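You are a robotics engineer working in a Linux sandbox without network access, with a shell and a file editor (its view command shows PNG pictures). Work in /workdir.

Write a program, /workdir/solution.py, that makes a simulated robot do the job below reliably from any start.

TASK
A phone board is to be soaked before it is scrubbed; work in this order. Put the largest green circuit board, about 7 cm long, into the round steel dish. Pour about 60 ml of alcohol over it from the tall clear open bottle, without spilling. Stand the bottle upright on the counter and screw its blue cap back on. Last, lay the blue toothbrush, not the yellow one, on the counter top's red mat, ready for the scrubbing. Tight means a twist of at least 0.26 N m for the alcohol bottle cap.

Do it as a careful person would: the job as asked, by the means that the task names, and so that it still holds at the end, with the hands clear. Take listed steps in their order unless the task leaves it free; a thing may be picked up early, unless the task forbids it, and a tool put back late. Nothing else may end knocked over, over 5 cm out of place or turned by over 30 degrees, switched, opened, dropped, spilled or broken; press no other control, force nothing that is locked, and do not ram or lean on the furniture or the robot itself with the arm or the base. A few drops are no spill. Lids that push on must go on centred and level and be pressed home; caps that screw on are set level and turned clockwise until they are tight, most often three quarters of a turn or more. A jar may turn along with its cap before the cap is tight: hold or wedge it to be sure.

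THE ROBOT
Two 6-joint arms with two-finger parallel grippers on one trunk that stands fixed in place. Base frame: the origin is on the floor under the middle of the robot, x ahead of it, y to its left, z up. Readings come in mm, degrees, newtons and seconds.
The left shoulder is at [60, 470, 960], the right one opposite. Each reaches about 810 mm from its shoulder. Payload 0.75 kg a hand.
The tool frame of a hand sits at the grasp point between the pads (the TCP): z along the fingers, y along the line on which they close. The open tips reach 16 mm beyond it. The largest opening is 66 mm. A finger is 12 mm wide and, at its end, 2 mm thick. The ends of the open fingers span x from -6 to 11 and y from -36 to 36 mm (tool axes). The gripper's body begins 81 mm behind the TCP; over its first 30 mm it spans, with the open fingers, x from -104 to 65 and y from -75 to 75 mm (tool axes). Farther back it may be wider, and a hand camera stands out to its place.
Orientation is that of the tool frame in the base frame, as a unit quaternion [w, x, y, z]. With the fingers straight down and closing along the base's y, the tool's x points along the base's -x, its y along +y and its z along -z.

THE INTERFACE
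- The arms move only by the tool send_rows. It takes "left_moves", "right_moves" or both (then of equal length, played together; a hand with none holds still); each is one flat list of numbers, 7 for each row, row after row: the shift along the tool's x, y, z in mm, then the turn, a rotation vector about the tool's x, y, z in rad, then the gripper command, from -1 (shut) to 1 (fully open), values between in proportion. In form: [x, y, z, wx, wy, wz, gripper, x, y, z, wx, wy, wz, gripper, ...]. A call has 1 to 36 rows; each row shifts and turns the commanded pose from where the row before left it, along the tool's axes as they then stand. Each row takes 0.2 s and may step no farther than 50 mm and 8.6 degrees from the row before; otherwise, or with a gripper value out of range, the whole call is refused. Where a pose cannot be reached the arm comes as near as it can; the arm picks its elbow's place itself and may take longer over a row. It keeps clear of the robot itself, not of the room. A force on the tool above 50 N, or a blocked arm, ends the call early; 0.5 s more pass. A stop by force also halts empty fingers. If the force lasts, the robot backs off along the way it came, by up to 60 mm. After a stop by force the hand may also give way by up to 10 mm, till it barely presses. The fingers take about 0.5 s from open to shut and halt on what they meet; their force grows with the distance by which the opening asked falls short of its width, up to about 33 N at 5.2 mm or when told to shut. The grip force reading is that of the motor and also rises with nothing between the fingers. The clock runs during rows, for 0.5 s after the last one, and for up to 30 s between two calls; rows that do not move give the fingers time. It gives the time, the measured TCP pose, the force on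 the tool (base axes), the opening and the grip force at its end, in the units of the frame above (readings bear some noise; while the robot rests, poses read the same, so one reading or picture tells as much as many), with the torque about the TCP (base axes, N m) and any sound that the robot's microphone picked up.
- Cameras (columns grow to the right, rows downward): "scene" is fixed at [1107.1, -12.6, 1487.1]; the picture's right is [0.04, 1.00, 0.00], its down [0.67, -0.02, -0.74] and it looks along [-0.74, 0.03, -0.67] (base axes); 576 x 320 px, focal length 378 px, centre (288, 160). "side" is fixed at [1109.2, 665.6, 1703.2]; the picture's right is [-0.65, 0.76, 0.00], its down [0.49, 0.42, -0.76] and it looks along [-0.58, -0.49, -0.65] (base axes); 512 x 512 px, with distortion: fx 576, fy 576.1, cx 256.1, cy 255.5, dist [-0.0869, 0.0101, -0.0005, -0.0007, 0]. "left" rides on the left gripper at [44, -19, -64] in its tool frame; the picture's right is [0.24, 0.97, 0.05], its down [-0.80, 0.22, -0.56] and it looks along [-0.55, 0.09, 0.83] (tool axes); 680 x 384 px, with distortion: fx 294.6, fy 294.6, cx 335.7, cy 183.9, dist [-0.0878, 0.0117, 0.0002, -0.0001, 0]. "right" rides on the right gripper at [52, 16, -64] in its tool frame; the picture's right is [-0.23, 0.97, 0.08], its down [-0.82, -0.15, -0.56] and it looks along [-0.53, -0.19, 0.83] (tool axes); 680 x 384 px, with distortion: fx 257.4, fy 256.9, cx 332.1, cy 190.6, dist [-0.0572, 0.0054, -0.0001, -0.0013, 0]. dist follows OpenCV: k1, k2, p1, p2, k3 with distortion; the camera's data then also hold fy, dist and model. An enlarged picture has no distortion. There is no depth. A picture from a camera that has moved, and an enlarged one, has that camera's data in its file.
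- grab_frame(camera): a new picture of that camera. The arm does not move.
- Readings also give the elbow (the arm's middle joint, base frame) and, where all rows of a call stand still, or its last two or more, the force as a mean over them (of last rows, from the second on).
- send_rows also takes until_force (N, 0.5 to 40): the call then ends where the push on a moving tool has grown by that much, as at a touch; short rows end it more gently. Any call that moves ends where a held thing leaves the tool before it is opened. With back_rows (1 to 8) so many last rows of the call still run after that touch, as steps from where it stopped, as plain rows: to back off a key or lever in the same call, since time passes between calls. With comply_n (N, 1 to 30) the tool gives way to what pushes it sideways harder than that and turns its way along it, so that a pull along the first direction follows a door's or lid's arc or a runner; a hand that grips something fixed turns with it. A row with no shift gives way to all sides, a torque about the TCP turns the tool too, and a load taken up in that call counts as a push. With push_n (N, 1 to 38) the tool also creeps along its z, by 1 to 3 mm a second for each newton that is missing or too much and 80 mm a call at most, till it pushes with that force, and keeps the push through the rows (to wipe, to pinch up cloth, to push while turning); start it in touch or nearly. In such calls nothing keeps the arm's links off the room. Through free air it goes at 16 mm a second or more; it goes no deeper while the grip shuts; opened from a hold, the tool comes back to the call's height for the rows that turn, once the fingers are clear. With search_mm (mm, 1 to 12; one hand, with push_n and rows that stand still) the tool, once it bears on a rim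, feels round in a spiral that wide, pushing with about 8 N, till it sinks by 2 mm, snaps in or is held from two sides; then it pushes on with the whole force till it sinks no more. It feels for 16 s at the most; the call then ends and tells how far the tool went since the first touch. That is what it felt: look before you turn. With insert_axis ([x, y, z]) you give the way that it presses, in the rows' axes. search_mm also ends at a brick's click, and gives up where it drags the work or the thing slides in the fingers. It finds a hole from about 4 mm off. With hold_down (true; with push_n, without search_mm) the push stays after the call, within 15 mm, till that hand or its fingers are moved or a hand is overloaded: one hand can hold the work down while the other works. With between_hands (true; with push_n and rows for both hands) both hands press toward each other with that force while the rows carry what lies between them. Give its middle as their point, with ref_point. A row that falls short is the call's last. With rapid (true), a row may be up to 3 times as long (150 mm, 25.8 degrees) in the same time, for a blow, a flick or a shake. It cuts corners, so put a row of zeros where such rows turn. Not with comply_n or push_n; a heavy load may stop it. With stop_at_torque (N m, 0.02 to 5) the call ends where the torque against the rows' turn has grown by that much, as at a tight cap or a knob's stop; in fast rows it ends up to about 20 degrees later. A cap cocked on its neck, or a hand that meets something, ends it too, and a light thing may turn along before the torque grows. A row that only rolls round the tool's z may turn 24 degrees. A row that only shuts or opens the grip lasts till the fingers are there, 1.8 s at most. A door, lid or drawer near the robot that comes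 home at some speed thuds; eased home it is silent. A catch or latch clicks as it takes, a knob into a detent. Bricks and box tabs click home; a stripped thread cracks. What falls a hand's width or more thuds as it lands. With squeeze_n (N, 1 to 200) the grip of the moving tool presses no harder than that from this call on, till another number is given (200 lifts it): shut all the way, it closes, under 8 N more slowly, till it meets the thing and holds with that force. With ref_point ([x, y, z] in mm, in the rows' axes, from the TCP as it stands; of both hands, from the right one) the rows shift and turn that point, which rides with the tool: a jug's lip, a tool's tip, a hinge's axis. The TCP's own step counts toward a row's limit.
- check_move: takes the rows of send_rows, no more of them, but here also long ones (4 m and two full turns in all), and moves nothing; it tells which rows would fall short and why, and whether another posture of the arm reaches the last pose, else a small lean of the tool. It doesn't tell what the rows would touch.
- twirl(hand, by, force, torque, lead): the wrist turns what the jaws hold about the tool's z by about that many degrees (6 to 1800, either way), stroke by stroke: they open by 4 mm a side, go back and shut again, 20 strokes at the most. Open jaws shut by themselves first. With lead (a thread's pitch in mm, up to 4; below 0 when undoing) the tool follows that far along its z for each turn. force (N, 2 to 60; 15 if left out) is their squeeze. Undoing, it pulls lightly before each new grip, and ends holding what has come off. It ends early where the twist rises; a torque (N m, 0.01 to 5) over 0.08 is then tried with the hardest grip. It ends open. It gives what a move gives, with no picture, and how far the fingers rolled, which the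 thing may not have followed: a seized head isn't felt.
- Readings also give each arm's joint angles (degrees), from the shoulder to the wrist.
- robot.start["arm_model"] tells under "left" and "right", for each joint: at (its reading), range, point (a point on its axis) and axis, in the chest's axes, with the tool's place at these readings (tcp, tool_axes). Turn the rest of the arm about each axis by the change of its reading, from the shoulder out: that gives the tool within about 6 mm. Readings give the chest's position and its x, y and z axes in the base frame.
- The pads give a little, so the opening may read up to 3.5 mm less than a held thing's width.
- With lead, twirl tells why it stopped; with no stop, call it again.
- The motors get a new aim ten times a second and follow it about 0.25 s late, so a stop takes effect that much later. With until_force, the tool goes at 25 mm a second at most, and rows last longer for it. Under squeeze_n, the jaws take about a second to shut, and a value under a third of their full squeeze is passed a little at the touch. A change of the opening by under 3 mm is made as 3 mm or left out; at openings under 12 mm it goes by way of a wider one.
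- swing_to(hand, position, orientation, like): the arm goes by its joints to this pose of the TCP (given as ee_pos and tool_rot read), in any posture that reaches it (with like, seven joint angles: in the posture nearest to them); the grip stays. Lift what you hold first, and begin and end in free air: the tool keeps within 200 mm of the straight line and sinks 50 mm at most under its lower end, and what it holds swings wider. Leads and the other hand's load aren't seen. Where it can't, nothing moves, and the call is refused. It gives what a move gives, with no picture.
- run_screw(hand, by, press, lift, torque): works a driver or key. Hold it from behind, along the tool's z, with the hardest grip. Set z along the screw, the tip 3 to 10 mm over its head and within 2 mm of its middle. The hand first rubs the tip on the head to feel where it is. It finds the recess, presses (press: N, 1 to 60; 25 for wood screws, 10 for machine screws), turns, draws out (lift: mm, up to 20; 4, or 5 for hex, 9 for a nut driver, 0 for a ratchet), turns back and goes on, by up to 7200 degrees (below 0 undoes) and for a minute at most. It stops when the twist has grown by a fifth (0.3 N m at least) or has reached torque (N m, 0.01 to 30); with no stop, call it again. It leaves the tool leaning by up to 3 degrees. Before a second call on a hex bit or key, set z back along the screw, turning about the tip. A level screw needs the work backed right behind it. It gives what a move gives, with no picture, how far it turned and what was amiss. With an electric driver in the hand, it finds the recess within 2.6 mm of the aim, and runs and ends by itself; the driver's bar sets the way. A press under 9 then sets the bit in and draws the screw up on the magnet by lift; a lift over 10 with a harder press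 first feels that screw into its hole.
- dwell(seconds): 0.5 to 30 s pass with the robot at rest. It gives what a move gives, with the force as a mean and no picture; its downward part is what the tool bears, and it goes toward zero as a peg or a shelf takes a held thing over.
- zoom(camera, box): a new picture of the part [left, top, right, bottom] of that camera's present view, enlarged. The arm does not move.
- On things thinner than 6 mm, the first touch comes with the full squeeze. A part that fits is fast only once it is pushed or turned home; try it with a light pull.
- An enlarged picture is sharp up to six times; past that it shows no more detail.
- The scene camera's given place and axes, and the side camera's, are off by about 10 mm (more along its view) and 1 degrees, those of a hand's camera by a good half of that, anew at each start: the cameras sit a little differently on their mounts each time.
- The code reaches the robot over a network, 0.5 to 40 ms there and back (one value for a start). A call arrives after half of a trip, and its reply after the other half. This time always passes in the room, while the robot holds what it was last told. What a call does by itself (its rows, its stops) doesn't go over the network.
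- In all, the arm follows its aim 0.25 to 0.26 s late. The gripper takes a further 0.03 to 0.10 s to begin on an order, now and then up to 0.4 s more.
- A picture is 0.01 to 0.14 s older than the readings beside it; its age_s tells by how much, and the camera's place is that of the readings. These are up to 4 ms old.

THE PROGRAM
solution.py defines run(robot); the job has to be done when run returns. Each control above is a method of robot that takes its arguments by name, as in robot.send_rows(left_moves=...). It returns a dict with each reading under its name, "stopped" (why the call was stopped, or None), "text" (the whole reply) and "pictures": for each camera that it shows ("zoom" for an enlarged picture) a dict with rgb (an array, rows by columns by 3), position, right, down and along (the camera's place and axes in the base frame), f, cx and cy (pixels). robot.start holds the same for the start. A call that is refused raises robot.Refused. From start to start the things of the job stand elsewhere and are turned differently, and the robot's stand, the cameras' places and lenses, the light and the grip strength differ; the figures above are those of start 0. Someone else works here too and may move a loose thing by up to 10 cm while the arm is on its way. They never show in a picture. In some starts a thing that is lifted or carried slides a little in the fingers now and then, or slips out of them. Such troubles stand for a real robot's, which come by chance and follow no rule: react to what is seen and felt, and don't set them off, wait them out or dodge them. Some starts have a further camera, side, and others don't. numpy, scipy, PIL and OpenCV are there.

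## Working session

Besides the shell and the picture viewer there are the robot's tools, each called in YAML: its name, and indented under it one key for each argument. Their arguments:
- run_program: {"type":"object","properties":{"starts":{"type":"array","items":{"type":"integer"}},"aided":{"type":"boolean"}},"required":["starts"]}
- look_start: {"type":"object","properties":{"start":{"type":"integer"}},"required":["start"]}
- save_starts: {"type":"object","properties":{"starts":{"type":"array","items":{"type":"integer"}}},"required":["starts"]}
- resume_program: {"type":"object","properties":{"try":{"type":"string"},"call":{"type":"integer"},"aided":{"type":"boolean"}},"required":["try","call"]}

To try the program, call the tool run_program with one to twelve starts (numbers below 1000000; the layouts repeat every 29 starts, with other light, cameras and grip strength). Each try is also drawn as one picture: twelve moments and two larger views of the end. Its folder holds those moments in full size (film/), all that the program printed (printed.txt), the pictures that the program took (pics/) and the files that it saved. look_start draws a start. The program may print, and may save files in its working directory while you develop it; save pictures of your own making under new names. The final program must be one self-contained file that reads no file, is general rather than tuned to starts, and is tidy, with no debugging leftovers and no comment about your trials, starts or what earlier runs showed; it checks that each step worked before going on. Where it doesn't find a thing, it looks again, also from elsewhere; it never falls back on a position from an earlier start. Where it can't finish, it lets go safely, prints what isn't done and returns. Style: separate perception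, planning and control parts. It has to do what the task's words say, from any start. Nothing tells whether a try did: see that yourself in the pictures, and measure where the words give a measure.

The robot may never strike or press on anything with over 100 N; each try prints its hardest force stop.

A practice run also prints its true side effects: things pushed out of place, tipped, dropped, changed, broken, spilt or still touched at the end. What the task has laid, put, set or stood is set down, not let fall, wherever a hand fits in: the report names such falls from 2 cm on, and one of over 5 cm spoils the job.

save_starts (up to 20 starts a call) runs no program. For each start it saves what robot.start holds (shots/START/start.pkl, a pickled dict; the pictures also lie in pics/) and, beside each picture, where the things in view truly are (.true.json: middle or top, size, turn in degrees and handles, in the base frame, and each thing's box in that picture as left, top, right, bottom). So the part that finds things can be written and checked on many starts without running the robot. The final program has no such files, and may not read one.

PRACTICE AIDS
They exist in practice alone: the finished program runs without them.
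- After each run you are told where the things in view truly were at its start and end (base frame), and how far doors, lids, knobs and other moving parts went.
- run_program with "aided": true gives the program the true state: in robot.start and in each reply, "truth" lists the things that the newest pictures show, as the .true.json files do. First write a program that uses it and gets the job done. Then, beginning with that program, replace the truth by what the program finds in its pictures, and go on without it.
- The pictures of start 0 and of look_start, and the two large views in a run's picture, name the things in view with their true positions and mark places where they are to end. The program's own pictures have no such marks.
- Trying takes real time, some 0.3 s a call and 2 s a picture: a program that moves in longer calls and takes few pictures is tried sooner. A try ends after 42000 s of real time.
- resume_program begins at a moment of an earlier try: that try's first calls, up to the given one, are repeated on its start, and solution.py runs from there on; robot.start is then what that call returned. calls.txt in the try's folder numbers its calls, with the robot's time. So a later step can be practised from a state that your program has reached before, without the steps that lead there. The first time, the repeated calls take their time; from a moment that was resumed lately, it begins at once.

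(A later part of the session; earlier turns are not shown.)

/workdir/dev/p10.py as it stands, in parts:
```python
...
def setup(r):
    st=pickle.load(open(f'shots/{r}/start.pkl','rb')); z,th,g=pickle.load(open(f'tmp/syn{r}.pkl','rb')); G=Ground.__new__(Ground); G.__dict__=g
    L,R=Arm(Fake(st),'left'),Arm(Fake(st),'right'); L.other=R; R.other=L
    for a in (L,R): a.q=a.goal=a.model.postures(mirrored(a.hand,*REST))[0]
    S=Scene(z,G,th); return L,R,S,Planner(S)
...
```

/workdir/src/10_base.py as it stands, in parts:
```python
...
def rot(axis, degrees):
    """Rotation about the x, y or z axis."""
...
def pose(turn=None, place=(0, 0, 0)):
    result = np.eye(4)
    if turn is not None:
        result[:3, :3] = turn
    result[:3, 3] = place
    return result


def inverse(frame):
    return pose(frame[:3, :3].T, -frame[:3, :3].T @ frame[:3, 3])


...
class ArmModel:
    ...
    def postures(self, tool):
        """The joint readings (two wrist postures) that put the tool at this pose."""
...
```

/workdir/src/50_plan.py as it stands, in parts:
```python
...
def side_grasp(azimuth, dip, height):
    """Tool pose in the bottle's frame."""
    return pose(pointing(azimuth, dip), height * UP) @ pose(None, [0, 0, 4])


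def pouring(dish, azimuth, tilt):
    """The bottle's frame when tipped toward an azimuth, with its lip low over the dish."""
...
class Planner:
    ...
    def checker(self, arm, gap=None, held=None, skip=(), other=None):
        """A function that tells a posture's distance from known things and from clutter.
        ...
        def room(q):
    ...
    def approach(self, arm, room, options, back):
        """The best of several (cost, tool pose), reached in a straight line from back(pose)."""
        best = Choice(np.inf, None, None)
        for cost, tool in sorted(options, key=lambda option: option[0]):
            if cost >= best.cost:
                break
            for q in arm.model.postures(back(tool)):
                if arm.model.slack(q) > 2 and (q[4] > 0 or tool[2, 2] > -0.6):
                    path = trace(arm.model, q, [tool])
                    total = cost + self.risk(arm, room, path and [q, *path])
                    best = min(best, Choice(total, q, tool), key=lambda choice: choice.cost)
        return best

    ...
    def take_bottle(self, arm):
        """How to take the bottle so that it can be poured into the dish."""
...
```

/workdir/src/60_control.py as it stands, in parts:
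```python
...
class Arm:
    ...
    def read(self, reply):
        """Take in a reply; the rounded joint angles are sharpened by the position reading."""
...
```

```bash
cd /workdir && sed -i 's/and (q\[4\] > 0 or tool\[2, 2\] > -0.6):/and (q[4] > 0) == (tool[2, 2] < -0.6):/' src/50_plan.py; export OMP_NUM_THREADS=1; python dev/p10.py $(seq 0 13) > tmp/a 2>&1 & python dev/p10.py $(seq 14 28) > tmp/b 2>&1; wait; cat tmp/a tmp/b | grep -E "inf|:0 cap|Error"; cat > dev/p11.py <<'E'
exec(open('/workdir/dev/p10.py').read().split('if __name')[0])
for r in sys.argv[1:]:
    L,R,S,P=setup(r); D=S.things['dish']; S.things.pop('board'); print(r,D[:2,3],'left take',P.take_bottle(L).cost); g=side_grasp(0,10,75); room=P.checker(R,54,('bottle',inverse(g)),['dish'])
    for az in range(-30,150,15):
        for spin in (-75,-60,-40,40,60,75):
            tools=[pouring(D,az,t)@pose(rot('z',spin))@g for t in range(0,105,8)]; Q=[R.model.postures(t) for t in tools]
            if all(Q) and min(q[0][2] for q in Q)>20: print(az,spin,int(min(q[0][2] for q in Q)),np.min([room(q[1]) for q in Q],0).round(),end='; ')
    print()
E
python dev/p11.py 7 20
```

```text
1 board:18 take:inf cap:0 brush:36 
2 board:1 take:inf cap:inf brush:40 
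3 board:24 take:inf cap:1 brush:56 (brush 4s) 
7 board:1 take:inf cap:0 brush:19 
8 board:2 take:inf cap:0 brush:57 (brush 2s) 
9 board:0 take:inf cap:0 brush:18 
14 board:20 take:inf cap:0 brush:17 
16 board:1 take:inf cap:4 brush:26 
17 board:1 take:inf cap:1 brush:24 
18 board:18 take:inf cap:23 brush:47 
20 board:92 take:inf cap:4 brush:49 
21 board:2 take:inf cap:2 brush:16 
22 board:2 take:inf cap:2 brush:9 
23 board:2 take:inf cap:1 brush:28 
24 board:1 take:inf cap:1 brush:14 
7 [437. 199.] left take 0.0
-30 75 20 [-20.  79.]; -15 60 26 [-20.  49.]; -15 75 43 [-2. 60.]; 0 75 34 [20. 40.]; 120 -75 32 [  9. -10.]; 135 -75 43 [ 20. -36.]; 135 -60 26 [ 26. -36.]; 
20 [405. 216.] left take 0.0
-15 60 27 [-17. 105.]; -15 75 44 [-17. 115.]; 0 75 37 [ 3. 87.]; 120 -75 28 [-2. 45.]; 135 -75 42 [20.  7.]; 135 -60 23 [26.  7.]; 
```

```bash
cd /workdir && ls && wc -l src/*.py && cat src/10_base.py
```

```text
dev
pics
runs
shots
solution.py
src
start0
tmp
  230 src/10_base.py
  199 src/20_view.py
  241 src/30_detect.py
  379 src/50_plan.py
  183 src/60_control.py
 1232 total
"""Soak a phone board: board into the dish, alcohol over it, cap on, brush on the mat.

The file has five parts: arm models, perception, planning, control and the job itself.
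Lengths are in mm, angles in degrees and poses are 4 x 4 matrices in the base frame.
"""
import itertools
from dataclasses import dataclass, field, replace
from functools import cached_property, lru_cache

import cv2
import numpy as np
from scipy import ndimage, sparse
from scipy.optimize import brentq, least_squares
from scipy.sparse.csgraph import connected_components
from scipy.spatial import cKDTree
from scipy.spatial.transform import Rotation

HANDS = ("left", "right")
UP = np.array([0.0, 0.0, 1.0])


class Trouble(Exception):
    """A step could not be done."""


# ======================================================================================
# Geometry and arm models
# ======================================================================================

def rot(axis, degrees):
    """Rotation about the x, y or z axis."""
    c, s = np.cos(np.radians(degrees)), np.sin(np.radians(degrees))
    if axis == "x":
        return np.array([[1, 0, 0], [0, c, -s], [0, s, c]])
    if axis == "y":
        return np.array([[c, 0, s], [0, 1, 0], [-s, 0, c]])
    return np.array([[c, -s, 0], [s, c, 0], [0, 0, 1]])


def from_rotvec(degrees):
    return cv2.Rodrigues(np.radians(np.asarray(degrees, float)))[0]


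def to_rotvec(matrix):
    return Rotation.from_matrix(matrix).as_rotvec(degrees=True)


def pose(turn=None, place=(0, 0, 0)):
    result = np.eye(4)
    if turn is not None:
        result[:3, :3] = turn
    result[:3, 3] = place
    return result


def inverse(frame):
    return pose(frame[:3, :3].T, -frame[:3, :3].T @ frame[:3, 3])


def apply(frame, points):
    return np.asarray(points, float) @ frame[:3, :3].T + frame[:3, 3]


def shifted(frame, shift):
    return pose(frame[:3, :3], frame[:3, 3] + shift)


def norm(vectors):
    return np.linalg.norm(vectors, axis=-1)


def unit(vectors):
    return vectors / np.maximum(norm(vectors), 1e-9)[..., None]


def heading(vector):
    return np.degrees(np.arctan2(vector[1], vector[0]))


def wrap(degrees):
    return (degrees + 180) % 360 - 180


def apart(a, b):
    """Distance and angle between two poses."""
    return norm(a[:3, 3] - b[:3, 3]), norm(to_rotvec(a[:3, :3] @ b[:3, :3].T))


def between(a, b, mm, degrees):
    """Evenly spaced poses after a, up to and including b."""
    distance, angle = apart(a, b)
    count = int(max(distance / mm, angle / degrees)) + 1
    turn = to_rotvec(b[:3, :3] @ a[:3, :3].T)
    return [pose(from_rotvec(turn * f) @ a[:3, :3], a[:3, 3] + f * (b[:3, 3] - a[:3, 3]))
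            for f in np.arange(1, count + 1) / count]


class ArmModel:
    """Kinematics of one arm. With errors of zero it gives the pose as the motors read it.

    The errors are: joint offsets (6), joint sag per N m (4), the camera's shift and turn
    on its bracket (6), the shoulder's shift (3) and tilt (2), and link lengths (2).
    """

    ERROR_SIZES = np.r_[1, 0.6, 0.6, 3, 3, 3, 0.04, 0.12, 0.15, 0.15, 4, 4, 7, 0.4, 0.4, 0.4,
                        1.5, 1.5, 1.5, 0.1, 0.1, 0.7, 0.7]
    MOVING = [0, 1, 3, 4, 5, 6]
    TOOL_AXES = rot("y", 90)

    def __init__(self, start, hand, errors=None):
        model = start["arm_model"][hand]
        points = np.array(model["point"])[self.MOVING]
        upper = points[2] - points[1]
        errors = np.zeros(len(self.ERROR_SIZES)) if errors is None else errors
        self.mirror = np.sign(model["axis"][0][2])
        self.limits = np.array(model["range"])[self.MOVING]
        self.crank = np.degrees(np.arccos(unit(upper)[2])) - model["at"][1]
        self.upper = norm(upper) + errors[21]
        self.fore = norm(points[4] - points[2]) + errors[22]
        self.hand = norm(model["tcp"] - points[4])
        self.shoulder = points[1] + np.round(start["chest position"]) + errors[16:19]
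        self.tilt = from_rotvec([*errors[19:21], 0])
        self.offset = errors[:6]
        self.sag = np.r_[0, errors[6:10], 0]
        tool = pose(Rotation.from_matrix(np.transpose(model["tool_axes"])).as_matrix(),
                    model["tcp"] + np.round(start["chest position"]))
        self.mount = (inverse(tool) @ picture_pose(start["pictures"][hand])
                      @ pose(from_rotvec(errors[13:16]), errors[10:13]))

    def torques(self, q, load=0.0):
        """Gravity's torque on each joint in N m, with a load in N at the TCP."""
        upper, fore = np.sin(np.radians([q[1] + self.crank, q[1] + q[2]]))
        wrist = rot("y", q[1] + q[2] - 90) @ rot("x", self.mirror * q[3])
        hand = np.cross(wrist @ rot("y", q[4])[:, 0], -(0.75 + 0.2 * load) * UP)
        elbow = hand[1] + (3.8 + 0.3 * load) * fore
        return np.array([0, elbow + (6.1 + 0.3 * load) * upper, elbow,
                         self.mirror * hand @ wrist[:, 0], hand @ wrist[:, 1], 0])

    def _drift(self, q):
        """How far each joint truly stands from its reading."""
        return self.offset + self.sag * self.torques(q)

    def links(self, q):
        """Elbow, wrist and tool pose at joint readings q."""
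        q = q + self._drift(q)
        plane = self.tilt @ rot("z", self.mirror * q[0])
        elbow = self.shoulder + self.upper * plane @ rot("y", q[1] + self.crank)[:, 2]
        fore = plane @ rot("y", q[1] + q[2] - 90)
        wrist = elbow + self.fore * fore[:, 0]
        turn = (fore @ rot("x", self.mirror * q[3]) @ rot("y", q[4])
                @ rot("x", self.mirror * q[5]) @ self.TOOL_AXES)
        return elbow, wrist, pose(turn, wrist + self.hand * turn[:, 2])

    def tool(self, q):
        return self.links(q)[2]

    def camera(self, q):
        return self.tool(q) @ self.mount

    def postures(self, tool):
        """The joint readings (two wrist postures) that put the tool at this pose."""
        wrist = self.tilt.T @ (tool[:3, 3] - self.hand * tool[:3, 2] - self.shoulder)
        reach = norm(wrist)
        if not 100 < reach < self.upper + self.fore:
            return []
        a, b = self.upper, self.fore
        bend = np.degrees(np.arccos((reach ** 2 - a * a - b * b) / (2 * a * b)))
        lean = np.degrees(np.arccos(wrist[2] / reach)
                          - np.arccos((a * a + reach ** 2 - b * b) / (2 * a * reach)))
        fore = self.tilt @ rot("z", heading(wrist)) @ rot("y", lean + bend - 90)
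        rest = fore.T @ tool[:3, :3] @ self.TOOL_AXES.T
        found = []
        for sign in (1, -1):
            roll = heading([-sign * rest[2, 0], sign * rest[1, 0]])
            pitch = sign * np.degrees(np.arccos(np.clip(rest[0, 0], -1, 1)))
            twist = heading([sign * rest[0, 2], sign * rest[0, 1]])
            q = np.array([self.mirror * heading(wrist), lean - self.crank, bend + self.crank,
                          self.mirror * roll, pitch, self.mirror * twist])
            found.append(q - self._drift(q - self.offset))
        return found

    def slack(self, q):
        """Degrees left to the nearest joint limit; a nearly straight elbow counts as one."""
        return min(np.min(q - self.limits[:, 0]), np.min(self.limits[:, 1] - q), q[2] - 26)

    def solve(self, tool, near):
        """The allowed posture for this pose that is nearest to another, or None."""
        allowed = [q for q in self.postures(tool) if self.slack(q) > 2]
        return min(allowed, key=lambda q: np.abs(q - near).sum(), default=None)


def picture_pose(picture):
    axes = np.transpose([picture["right"], picture["down"], picture["along"]])
    return pose(Rotation.from_matrix(axes).as_matrix(), picture["position"])


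def pointing(azimuth, dip, roll=0.0):
    """Tool orientation: fingers toward an azimuth, dipped below level, rolled about z."""
    return rot("z", azimuth) @ rot("y", 90 + dip) @ rot("z", roll)


def circle(radius, z, count=48):
    angles = np.linspace(0, 2 * np.pi, count, endpoint=False)
    return np.c_[radius * np.cos(angles), radius * np.sin(angles), np.full(count, z)]


def box(xs, ys, zs):
    return np.array(list(itertools.product(xs, ys, zs)), float)


def wire(corners, step):
    """Points along the twelve edges of a box or wedge, at most a step apart."""
    edges = [(corners[i], corners[i | bit]) for i in range(8) for bit in (1, 2, 4) if not i & bit]
    return np.vstack([np.linspace(a, b, int(norm(b - a) / step) + 2) for a, b in edges])


def finger_parts(gap):
    """The two wedge-shaped fingers in the tool frame."""
    wedge = np.vstack([box((-3, 9), (0, 2.5), [16]), box((-25, 31), (0, 28), [-35])])
    return [(wedge + [0, gap / 2, 0]) * [1, side, 1] for side in (1, -1)]


def body_parts(gap, camera):
    """Finger roots, rail, motor, bracket and camera of a hand, as boxes in the tool frame."""
    root = box((-22, 28), (gap / 2, gap / 2 + 30), (-73, -35))
    return [root, root * [1, -1, 1], box((-28, 28), (-78, 78), (-97, -73)),
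            box((-38, 30), (-32, 32), (-200, -97)), box((-106, -35), (-25, 25), (-138, -93)),
            box((-10, 17), (-13, 13), (-26, -2)) + camera]
```

```bash
cd /workdir && cat src/20_view.py
```

```text
# ======================================================================================
# Perception: pictures and self-calibration
# ======================================================================================

class View:
    """A picture with the pose of its camera."""

    def __init__(self, picture, frame, hand=None, q=None, gap=0.0):
        self.rgb = picture["rgb"]
        self.size = np.array(self.rgb.shape[1::-1])
        self.focal = np.array([picture["f"], picture.get("fy", picture["f"])])
        self.centre = np.array([picture["cx"], picture["cy"]]) - 0.5
        self.dist = np.array(picture.get("dist", np.zeros(5)), float)
        self.frame = frame
        self.hand, self.q, self.gap = hand, q, gap
        self.blockers = []

    @property
    def eye(self):
        return self.frame[:3, 3]

    def project(self, points):
        """Pixels of base-frame points; far outside the picture for those out of sight."""
        local = (np.asarray(points, float) - self.eye) @ self.frame[:3, :3]
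        depth = np.maximum(local[..., 2], 1e-3)
        x, y = local[..., 0] / depth, local[..., 1] / depth
        k1, k2, p1, p2, k3 = self.dist[:5]
        r2 = np.minimum(x * x + y * y, 6)
        radial = 1 + r2 * (k1 + r2 * (k2 + r2 * k3))
        bent = np.stack([x * radial + 2 * p1 * x * y + p2 * (r2 + 2 * x * x),
                         y * radial + 2 * p2 * x * y + p1 * (r2 + 2 * y * y)], -1)
        return np.where(r2[..., None] < 6, bent * self.focal + self.centre, -1e4)

    def slopes(self, pixels):
        """Undistorted (x / z, y / z) of pixels."""
        matrix = np.r_[np.c_[np.diag(self.focal), self.centre], [[0, 0, 1]]]
        pixels = np.asarray(pixels, float)
        flat = cv2.undistortPointsIter(pixels.reshape(-1, 1, 2), matrix, self.dist, None, None,
                                       (cv2.TERM_CRITERIA_COUNT, 12, 0))
        return flat.reshape(pixels.shape)

    @cached_property
    def hidden(self):
        """Mask of the pixels that the blockers (hands and what they hold) cover."""
        mask = np.zeros(self.rgb.shape[:2], np.uint8)
        for points in self.blockers:
            pixels = self.project(points)
            pixels = pixels[pixels[:, 0] > -1e4].astype(np.int32)
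            if len(pixels) > 2:
                cv2.fillConvexPoly(mask, cv2.convexHull(pixels), 1)
        reach = 2 * int(0.018 * self.focal[0]) + 1
        return cv2.dilate(mask, np.ones((reach, reach), np.uint8)) > 0

    @cached_property
    def cues(self):
        """Pictures of single qualities, free of colour cast and exposure; NaN where hidden."""
        logs = np.log(cv2.GaussianBlur(self.rgb.astype(np.float32), (0, 0), 0.6) + 10)
        shown = logs[~self.hidden][::7]
        greys = shown[(np.ptp(shown, axis=1) < 0.35) & (shown.max(1) < np.log(262))]
        if len(greys) > 50:
            light = greys.mean(1)
            logs -= np.median(greys[light > np.percentile(light, 90) - 0.35], axis=0)
        r, g, b = logs.transpose(2, 0, 1)
        dark = -logs.mean(2)
        smooth = cv2.GaussianBlur(dark, (0, 0), 0.7 * np.sqrt(self.focal[0] / 280))
        slope = np.hypot(*np.gradient(smooth)) * np.sqrt(self.focal[0] / 280)
        cues = {"dark": dark, "blueness": np.minimum(b - r, 2 * (b - g)),
                "red": ramp(r - g - 0.7 * np.maximum(g - b, 0), 0.25, 0.4),
                "edge": ramp(slope, 0.015, 0.05)}
        cues["blue"] = ramp(cues["blueness"], 0.1, 0.4)
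        colour = np.ptp(logs, axis=2)
        cues["cover"] = np.max([ramp(dark, 0.3, 0.5), ramp(colour, 0.12, 0.2), cues["edge"]], 0)
        cues["circuit"] = cues["cover"] * ramp(g - np.maximum(r, b), -0.3, -0.15)
        return {name: np.where(self.hidden, np.nan, cue).astype(np.float32)
                for name, cue in cues.items()}

    def sample(self, cue, pixels):
        """A cue's values at a grid of pixels; NaN where nothing is seen."""
        return cv2.remap(self.cues[cue], pixels.astype(np.float32), None, cv2.INTER_LINEAR,
                         borderValue=np.nan)


def ramp(values, low, high):
    return np.clip((values - low) / (high - low), 0, 1)


def match_features(views):
    """Features seen in several views, as (view index, feature index, slopes) arrays."""
    sift = cv2.SIFT_create(1500, contrastThreshold=0.012, enable_precise_upscale=True)
    slopes, codes = [], []
    for view in views:
        keys, code = sift.detectAndCompute(cv2.cvtColor(view.rgb, cv2.COLOR_RGB2GRAY), None)
        slopes.append(view.slopes([key.pt for key in keys]) if keys else np.zeros((0, 2)))
        codes.append(np.sqrt(code / code.sum(1, keepdims=True)) if keys else None)
    first = np.cumsum([0] + [len(s) for s in slopes])
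    links = [np.zeros((0, 2), int)]
    for i, j in itertools.combinations(range(len(views)), 2):
        if min(len(slopes[i]), len(slopes[j])) < 15:
            continue
        distance = 2 - 2 * codes[i] @ codes[j].T
        best = distance.argmin(1)
        two = np.partition(distance, 1, axis=1)
        a = np.flatnonzero((two[:, 0] < 0.62 * two[:, 1])
                           & (distance.argmin(0)[best] == np.arange(len(best))))
        b = best[a]
        across = unit(np.cross(views[j].eye - views[i].eye,
                               np.c_[slopes[i][a], np.ones(len(a))] @ views[i].frame[:3, :3].T))
        other = unit(np.c_[slopes[j][b], np.ones(len(b))] @ views[j].frame[:3, :3].T)
        likely = np.abs((across * other).sum(1)) < 0.2
        likely &= norm(slopes[i][a] - slopes[j][b]) > 0.01
        a, b = a[likely], b[likely]
        if len(a) < 15:
            continue
        _, good = cv2.findEssentialMat(slopes[i][a], slopes[j][b], np.eye(3), cv2.USAC_ACCURATE,
                                       0.999, 0.003)
        if good is not None and good.sum() >= 14:
            links.append(np.c_[a + first[i], b + first[j]][good[:, 0] > 0])
    links = np.vstack(links)
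    graph = sparse.coo_matrix((np.ones(len(links)), links.T), shape=(first[-1],) * 2)
    track = connected_components(graph, directed=False)[1]
    owner = np.repeat(np.arange(len(views)), np.diff(first))
    count = np.bincount(track)
    distinct = np.bincount(np.unique(np.c_[track, owner], axis=0)[:, 0])
    keep = ((count >= 2) & (count == distinct))[track]
    return owner[keep], np.unique(track[keep], return_inverse=True)[1], np.vstack(slopes)[keep]


def sum_by(index, values):
    total = np.zeros((index.max() + 1,) + values.shape[1:])
    np.add.at(total, index, values)
    return total


def triangulate(frames, track, slopes):
    """Where the sight lines of each track meet; frames holds one camera pose a sighting."""
    rays = unit(np.einsum("nij,nj->ni", frames[:, :3, :3], np.c_[slopes, np.ones(len(slopes))]))
    across = np.eye(3) - rays[:, :, None] * rays[:, None]
    eyes = frames[:, :3, 3]
    pull = np.einsum("nij,nj->ni", across, eyes) + 1e-4 * (eyes + 500 * rays)
    return np.linalg.solve(sum_by(track, across + 1e-4 * np.eye(3)),
                           sum_by(track, pull)[..., None])[..., 0]


def calibrate(start, views):
    """Find both arms' errors by bundle adjustment of their cameras' pictures.

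    Returns the true arm models, the well-fixed feature points and the median miss in pixels.
    """
    owner, track, slopes = match_features(views)
    if len(owner) < 300:
        raise Trouble("the hand cameras see too little to calibrate the arms")
    sizes = ArmModel.ERROR_SIZES
    side = np.array([HANDS.index(view.hand) for view in views])

    def cameras(errors):
        models = [ArmModel(start, hand, e) for hand, e in zip(HANDS, errors)]
        return np.array([models[s].camera(view.q) for s, view in zip(side, views)])

    errors = np.zeros((2, len(sizes)))
    frames = cameras(errors)
    effect = np.zeros((len(views), 6, 2, len(sizes)))
    for k, step in enumerate(0.01 * np.eye(len(sizes))):
        moved = cameras(errors + step)
        turn = np.radians(to_rotvec(moved[:, :3, :3] @ frames[:, :3, :3].transpose(0, 2, 1)))
        effect[np.arange(len(views)), :, side, k] = 100 * np.c_[(moved - frames)[:, :3, 3], turn]
    effect = effect.reshape(len(views), 6, -1)[owner]
    prior = np.diag(np.tile(sizes ** -2.0, 2))
    focal = np.array([view.focal[0] for view in views])[owner, None]

    for tolerance in np.maximum(30 * 0.72 ** np.arange(22), 0.6):
        if tolerance > 1.5:
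            points = triangulate(frames[owner], track, slopes)
        back = frames[owner, :3, :3].transpose(0, 2, 1)
        sight = points[track] - frames[owner, :3, 3]
        local = np.einsum("nij,nj->ni", back, sight)
        depth = np.maximum(local[:, 2:], 60)
        miss = (local[:, :2] / depth - slopes) * focal
        weight = (local[:, 2] > 60) / (1 + (norm(miss) / tolerance) ** 2) / tolerance ** 2
        by_point = (focal / depth)[..., None] * (
            back[:, :2] - (local[:, :2] / depth)[..., None] * back[:, 2:])
        by_error = np.concatenate([-by_point, np.cross(by_point, sight[:, None])], 2) @ effect
        point_t = weight[:, None, None] * by_point.transpose(0, 2, 1)
        error_t = weight[:, None, None] * by_error.transpose(0, 2, 1)
        spread = np.linalg.inv(sum_by(track, point_t @ by_point) + 1e-6 * np.eye(3))
        pull = sum_by(track, point_t @ miss[..., None])
        mixed = sum_by(track, error_t @ by_point)
        normal = (np.tensordot(error_t, by_error, ([0, 2], [0, 1]))
                  - np.tensordot(mixed @ spread, mixed, ([0, 2], [0, 2])))
        slope = (error_t @ miss[..., None]).sum(0) - (mixed @ spread @ pull).sum(0)
        step = -np.linalg.solve(normal + prior, slope + prior @ errors.reshape(-1, 1))
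        errors += step.reshape(2, -1)
        points -= np.clip(spread @ (pull + mixed.transpose(0, 2, 1) @ step), -60, 60)[..., 0]
        frames = cameras(errors)

    sure = (np.bincount(track, norm(miss) < 1) >= 3) & (np.einsum("nii->n", spread) < 25)
    models = {hand: ArmModel(start, hand, e) for hand, e in zip(HANDS, errors)}
    return models, points[sure], float(np.median(norm(miss))), errors, np.sqrt(np.diag(np.linalg.inv(normal+prior)))
```

```bash
cd /workdir && cat src/30_detect.py
```

```text
# ======================================================================================
# Perception: finding the things
# ======================================================================================
# A thing's frame has its origin in the middle of its underside, z up and x along its length.

BOARD_HALF = (33.0, 21.2)
DISH_RADIUS, DISH_HEIGHT = 49.0, 42.0
CAP_RADIUS, CAP_HEIGHT = 15.0, 16.0
BOTTLE_RADIUS, BOTTLE_HEIGHT, BOTTLE_WALL, NECK_RADIUS = 29.0, 148.0, 0.8, 11.8
BOTTLE_PROFILE = ([0, 96, 100, 105, 110, 120, 125, 128, 148],
                  [28.8, 28.8, 28.2, 26.3, 23, 16, 12.9, 11.9, 11.8])
LOW_STRIPE, TOP_STRIPE, NECK_RING = (28.3, 32.8), (84.3, 88.8), (131.0, 133.2)
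BRUSH_PROFILE = ([-92, -85, -68, -55, -30, 0, 60, 80, 92], [2, 6, 6, 3.2, 3.5, 7, 6.5, 4, 1.5])


def band(u, v, *limits):
    """Mask of the rings between successive pairs of radii."""
    return np.searchsorted(limits, np.hypot(u, v), side="right") % 2 == 1


def slab(u, v, half_length, half_width):
    return (np.abs(u) < half_length) & (np.abs(v) < half_width)


def brush_shape(u, v, margin):
    return slab(u, v, 92 + margin, np.interp(u, *BRUSH_PROFILE) + margin)


def pattern(name, u, v):
    """How a thing looks from above: layers of (height, cue, where it shows, where it doesn't)."""
    if name == "cap":
        return [(CAP_HEIGHT, "blue", band(u, v, 0, 14), band(u, v, 17, 26))]
    if name == "dish":
        return [(DISH_HEIGHT, "edge", band(u, v, 47.5, 50), band(u, v, 42, 45, 53, 56))]
    if name == "bottle":
        return [(np.mean(TOP_STRIPE), "blue", band(u, v, 27.5, 30.5), band(u, v, 19, 23, 35, 39)),
                (np.mean(NECK_RING), "blue", band(u, v, 12, 15), band(u, v, 0, 8, 19, 22))]
    if name == "board":
        return [(2, "circuit", slab(u, v, 31, 21), slab(u, v, 46, 35) & ~slab(u, v, 34, 23))]
    if name == "brush":
        return [(6, "blue", brush_shape(u, v, -0.5) & (u > -62),
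                 brush_shape(u, v, 9) & ~brush_shape(u, v, 1.5))]
    return [(2, "red", slab(u, v, 108, 52), slab(u, v, 120, 64) & ~slab(u, v, 110, 54))]


def arcs(eye, radius, z, inward, side=0):
    """Edge points of a level circle, each with a step along it and a step to its inner side.

    A side of 1 keeps the part that faces the eye, and -1 the part that faces away.
    """
    points, outward = circle(radius, z), circle(1, 0)
    keep = side * ((eye - points) * outward).sum(1) >= 0
    return np.stack([points, np.cross(UP, outward), inward[0] * outward + inward[1] * UP], 1)[keep]


def sides(xs, half_widths, z):
    """Edge points, as from arcs, of the two long sides of a flat thing."""
    return np.array([[[x, side * half, z], [1, 0, 0], [0, -side, 0]]
                     for x, half in zip(xs, half_widths) for side in (1, -1)])


def disc_outline(eye, radius, bottom, top):
    near, far = (bottom, top) if eye[2] > top else (top, bottom)
    return np.vstack([arcs(eye, radius, near, (-1, 0), 1), arcs(eye, radius, far, (-1, 0), -1)])


def outline(name, eye):
    """The edges of a thing as seen from an eye in its frame, and the cue that rises inward."""
    if name == "cap":
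        return "blueness", disc_outline(eye, CAP_RADIUS, 0, CAP_HEIGHT - 0.5)
    if name == "dish":
        return "dark", arcs(eye, DISH_RADIUS, DISH_HEIGHT, (0, 0))
    if name == "bottle":
        return "blueness", np.vstack([
            arcs(eye, BOTTLE_RADIUS, LOW_STRIPE[0], (0, 1), 1),
            arcs(eye, BOTTLE_RADIUS, LOW_STRIPE[1], (0, -1), 1),
            arcs(eye, BOTTLE_RADIUS, TOP_STRIPE[0], (0, 1), 1),
            arcs(eye, BOTTLE_RADIUS, TOP_STRIPE[1], (0, -1), int(eye[2] < TOP_STRIPE[1])),
            disc_outline(eye, CAP_RADIUS, *NECK_RING)])
    if name == "board":
        return "dark", sides(np.arange(-21, 22, 2), np.full(22, BOARD_HALF[1]), 1.5)
    xs = np.arange(-56, 84, 4)
    return "blueness", sides(xs, np.interp(xs, *BRUSH_PROFILE), 5)


def grid(low, high, step):
    """Level grid of (x, y) over a rectangle."""
    return np.stack(np.meshgrid(*(np.arange(a, b, step) for a, b in zip(low, high)),
                                indexing="ij"), -1)


def overhead(views, cue, cells, z):
    """Each view's cue on a level plane, as if seen from above."""
    points = np.insert(cells.astype(float), 2, z, axis=-1)
    return np.array([view.sample(cue, view.project(points)) for view in views])


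def search(name, views, z, low, high, step=2.0):
    """Where a thing that stands at height z best matches its pattern: (frame, score)."""
    reach = {"brush": 104, "mat": 136}.get(name, 60)
    cells = grid(np.subtract(low, reach), np.add(high, reach), step)
    offsets = grid([-reach] * 2, [reach + 1] * 2, step)
    maps = []
    for height, cue, *_ in pattern(name, *offsets.T):
        stack = overhead(views, cue, cells, z + height)
        count = np.isfinite(stack).sum(0)
        maps.append(np.dstack([np.nansum(stack, 0) / np.maximum(count, 1), count > 0]))

    def mean_under(mask, seen, unseen):
        total, share = cv2.filter2D(seen.astype(np.float32), -1, mask / mask.sum()).T
        return ((total + 0.3 * unseen * (1 - share)) / (0.3 + 0.7 * share)).T

    best = (None, -np.inf)
    inner = np.s_[int(reach / step):-int(reach / step)]
    yaws = {"board": range(0, 180, 6), "brush": range(0, 360, 3), "mat": range(0, 180, 3)}
    for yaw in yaws.get(name, [0]):
        u, v = np.moveaxis(offsets @ rot("z", yaw)[:2, :2], -1, 0)
        score = np.sum([mean_under(on, seen, 0) - mean_under(off, seen, 1)
                        for seen, (*_, on, off) in zip(maps, pattern(name, u, v))], 0)[inner, inner]
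        top = np.unravel_index(score.argmax(), score.shape)
        if score[top] > best[1]:
            best = pose(rot("z", yaw), [*cells[inner, inner][top], z]), score[top]
    return best


def trace_edges(name, view, frame, reach):
    """Look for a thing's edges within reach (mm) of where its frame puts them.

    Returns the edge points that were found, their pixels, the edges' normals in the picture
    and the number of points that were in sight.
    """
    cue, edges = outline(name, apply(inverse(frame), view.eye))
    pixels, along, inward = (view.project(apply(frame, edges[:, 0] + 0.1 * step))
                             for step in (0, edges[:, 1], edges[:, 2]))
    normals = unit((along - pixels) @ [[0, 1], [-1, 0]])
    sense = np.sign(((inward - pixels) * normals).sum(1, keepdims=True))
    blur = max(1.0, view.focal[0] / 600)
    span = max(reach * view.focal[0] / norm(view.eye - frame[:3, 3]), 2 * blur)
    steps = np.linspace(-span, span, 41)
    ahead, behind = (view.sample(cue, pixels[:, None] + (steps + s)[:, None] * normals[:, None])
                     for s in (blur, -blur))
    rise = np.where(sense == 0, np.abs(ahead - behind), sense * (ahead - behind))
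    in_sight = np.isfinite(rise).all(1)
    peak = (np.nan_to_num(rise) * (1 - 0.4 * (steps / span) ** 2)).argmax(1)
    found = in_sight & (rise[np.arange(len(peak)), peak] > 0.07) & (peak % 40 > 0)
    return (edges[found, 0], (pixels + steps[peak, None] * normals)[found], normals[found],
            in_sight.sum())


def fit_outline(name, views, frame, doubt, reaches=(4, 2.5, 1.5)):
    """Move a thing's frame until its edges lie on those in the views.

    doubt tells how far the frame may be off along and about the base's axes.
    Returns the new frame and the share of the edge points in sight that bear it out.
    """
    middle = apply(frame, [0, 0, 75 if name == "bottle" else 0])
    change, start = np.zeros(6), frame

    def moved(change):
        shift, turn = np.split(change * doubt, 2)
        return pose(from_rotvec(turn), middle + shift) @ shifted(start, -middle)

    def misses(change, traces):
        frame = moved(change)
        return np.concatenate([
            ((view.project(apply(frame, points)) - pixels) * normals).sum(1)
            / (0.4 + view.focal[0] * (0.001 + 0.3 / norm(view.eye - middle)))
            for view, (points, pixels, normals, _) in zip(views, traces)] + [change])

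    for reach in reaches:
        traces = [trace_edges(name, view, moved(change), reach) for view in views]
        fit = least_squares(misses, change, args=(traces,), loss="cauchy", max_nfev=12)
        change = fit.x
    in_sight = max(sum(trace[3] for trace in traces), 24)
    return moved(change), np.sum(np.abs(fit.fun[:-6]) < 2) / in_sight


LEAST_SCORE = {"board": 0.45, "dish": 0.2, "bottle": 0.35, "cap": 0.5, "brush": 0.45, "mat": 0.5}
WORKSPACE = ((230, -560), (720, 540))


def locate(name, views, counter, near=None, reach=130, height_doubt=0.7):
    """The frame of a thing on the counter, near a place or anywhere; None if it isn't seen."""
    low, high = WORKSPACE if near is None else (near[:2] - reach, near[:2] + reach)
    frame, score = search(name, views, counter, low, high)
    support = 1.0
    if name != "mat":
        turn = 4 if name in ("board", "brush") else 0
        frame, support = fit_outline(name, views, frame, np.array([2, 2, height_doubt, 0, 0, turn]))
    note("locate", name, len(views), score, support, frame[:3, 3], heading(frame[:3, 0]))
    return frame if score > LEAST_SCORE[name] and support > 0.45 else None


def rough_counter_height(points):
    """The counter lies just under the level at which most feature points gather."""
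    levels = np.arange(650, 900, 0.5)
    crowd = np.exp(-0.5 * ((points[:, 2:] - levels) / 2.5) ** 2).sum(0)
    return levels[crowd.argmax()] - 4


class Ground:
    """Map of the counter: where it is bare, and where other things stand on it."""

    STEP = 4.0
    LOW, HIGH = np.array([200, -680]), np.array([820, 680])

    def __init__(self, views, counter, things):
        cells = grid(self.LOW, self.HIGH, self.STEP)
        stack = overhead(views, "cover", cells, counter)
        bare = np.nansum(stack, 0) < 0.4 * np.isfinite(stack).sum(0)
        bare |= ~ndimage.binary_opening(~bare, iterations=2, border_value=1)
        labels = ndimage.label(ndimage.binary_opening(bare, iterations=5))[0]
        bare = labels == np.bincount(labels.ravel(), labels.ravel() > 0).argmax()
        others = ~bare & (np.cumsum(bare, 0) > 0)
        for name, frame in things.items():
            u, v = np.moveaxis((cells - frame[:2, 3]) @ frame[:2, :2], -1, 0)
            others &= ~{"mat": slab(u, v, 114, 80), "brush": slab(u, v, 98, 12),
                        "dish": band(u, v, 0, 92), "bottle": band(u, v, 0, 70),
                        "board": band(u, v, 0, 50), "cap": band(u, v, 0, 35)}[name]
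        others = ndimage.binary_opening(others, iterations=3)
        top = cv2.fillConvexPoly(np.zeros(bare.shape, np.uint8),
                                 cv2.convexHull(cv2.findNonZero(bare.astype(np.uint8))), 1) > 0
        u, v = np.moveaxis((cells - things["mat"][:2, 3]) @ things["mat"][:2, :2], -1, 0)
        depth = ndimage.distance_transform_edt
        self.bare_radius = self.STEP * depth(top & ~others & ~slab(u, v, 112, 56))
        self.clutter_distance = self.STEP * (depth(~others) - depth(others))

    def read(self, layer, points):
        cells = (np.atleast_2d(points)[:, :2] - self.LOW) / self.STEP
        return ndimage.map_coordinates(layer, cells.T, order=1, mode="nearest")


@dataclass
class Scene:
    """What is known of the counter and the things of the job."""

    counter: float
    ground: Ground = None
    things: dict = field(default_factory=dict)
```

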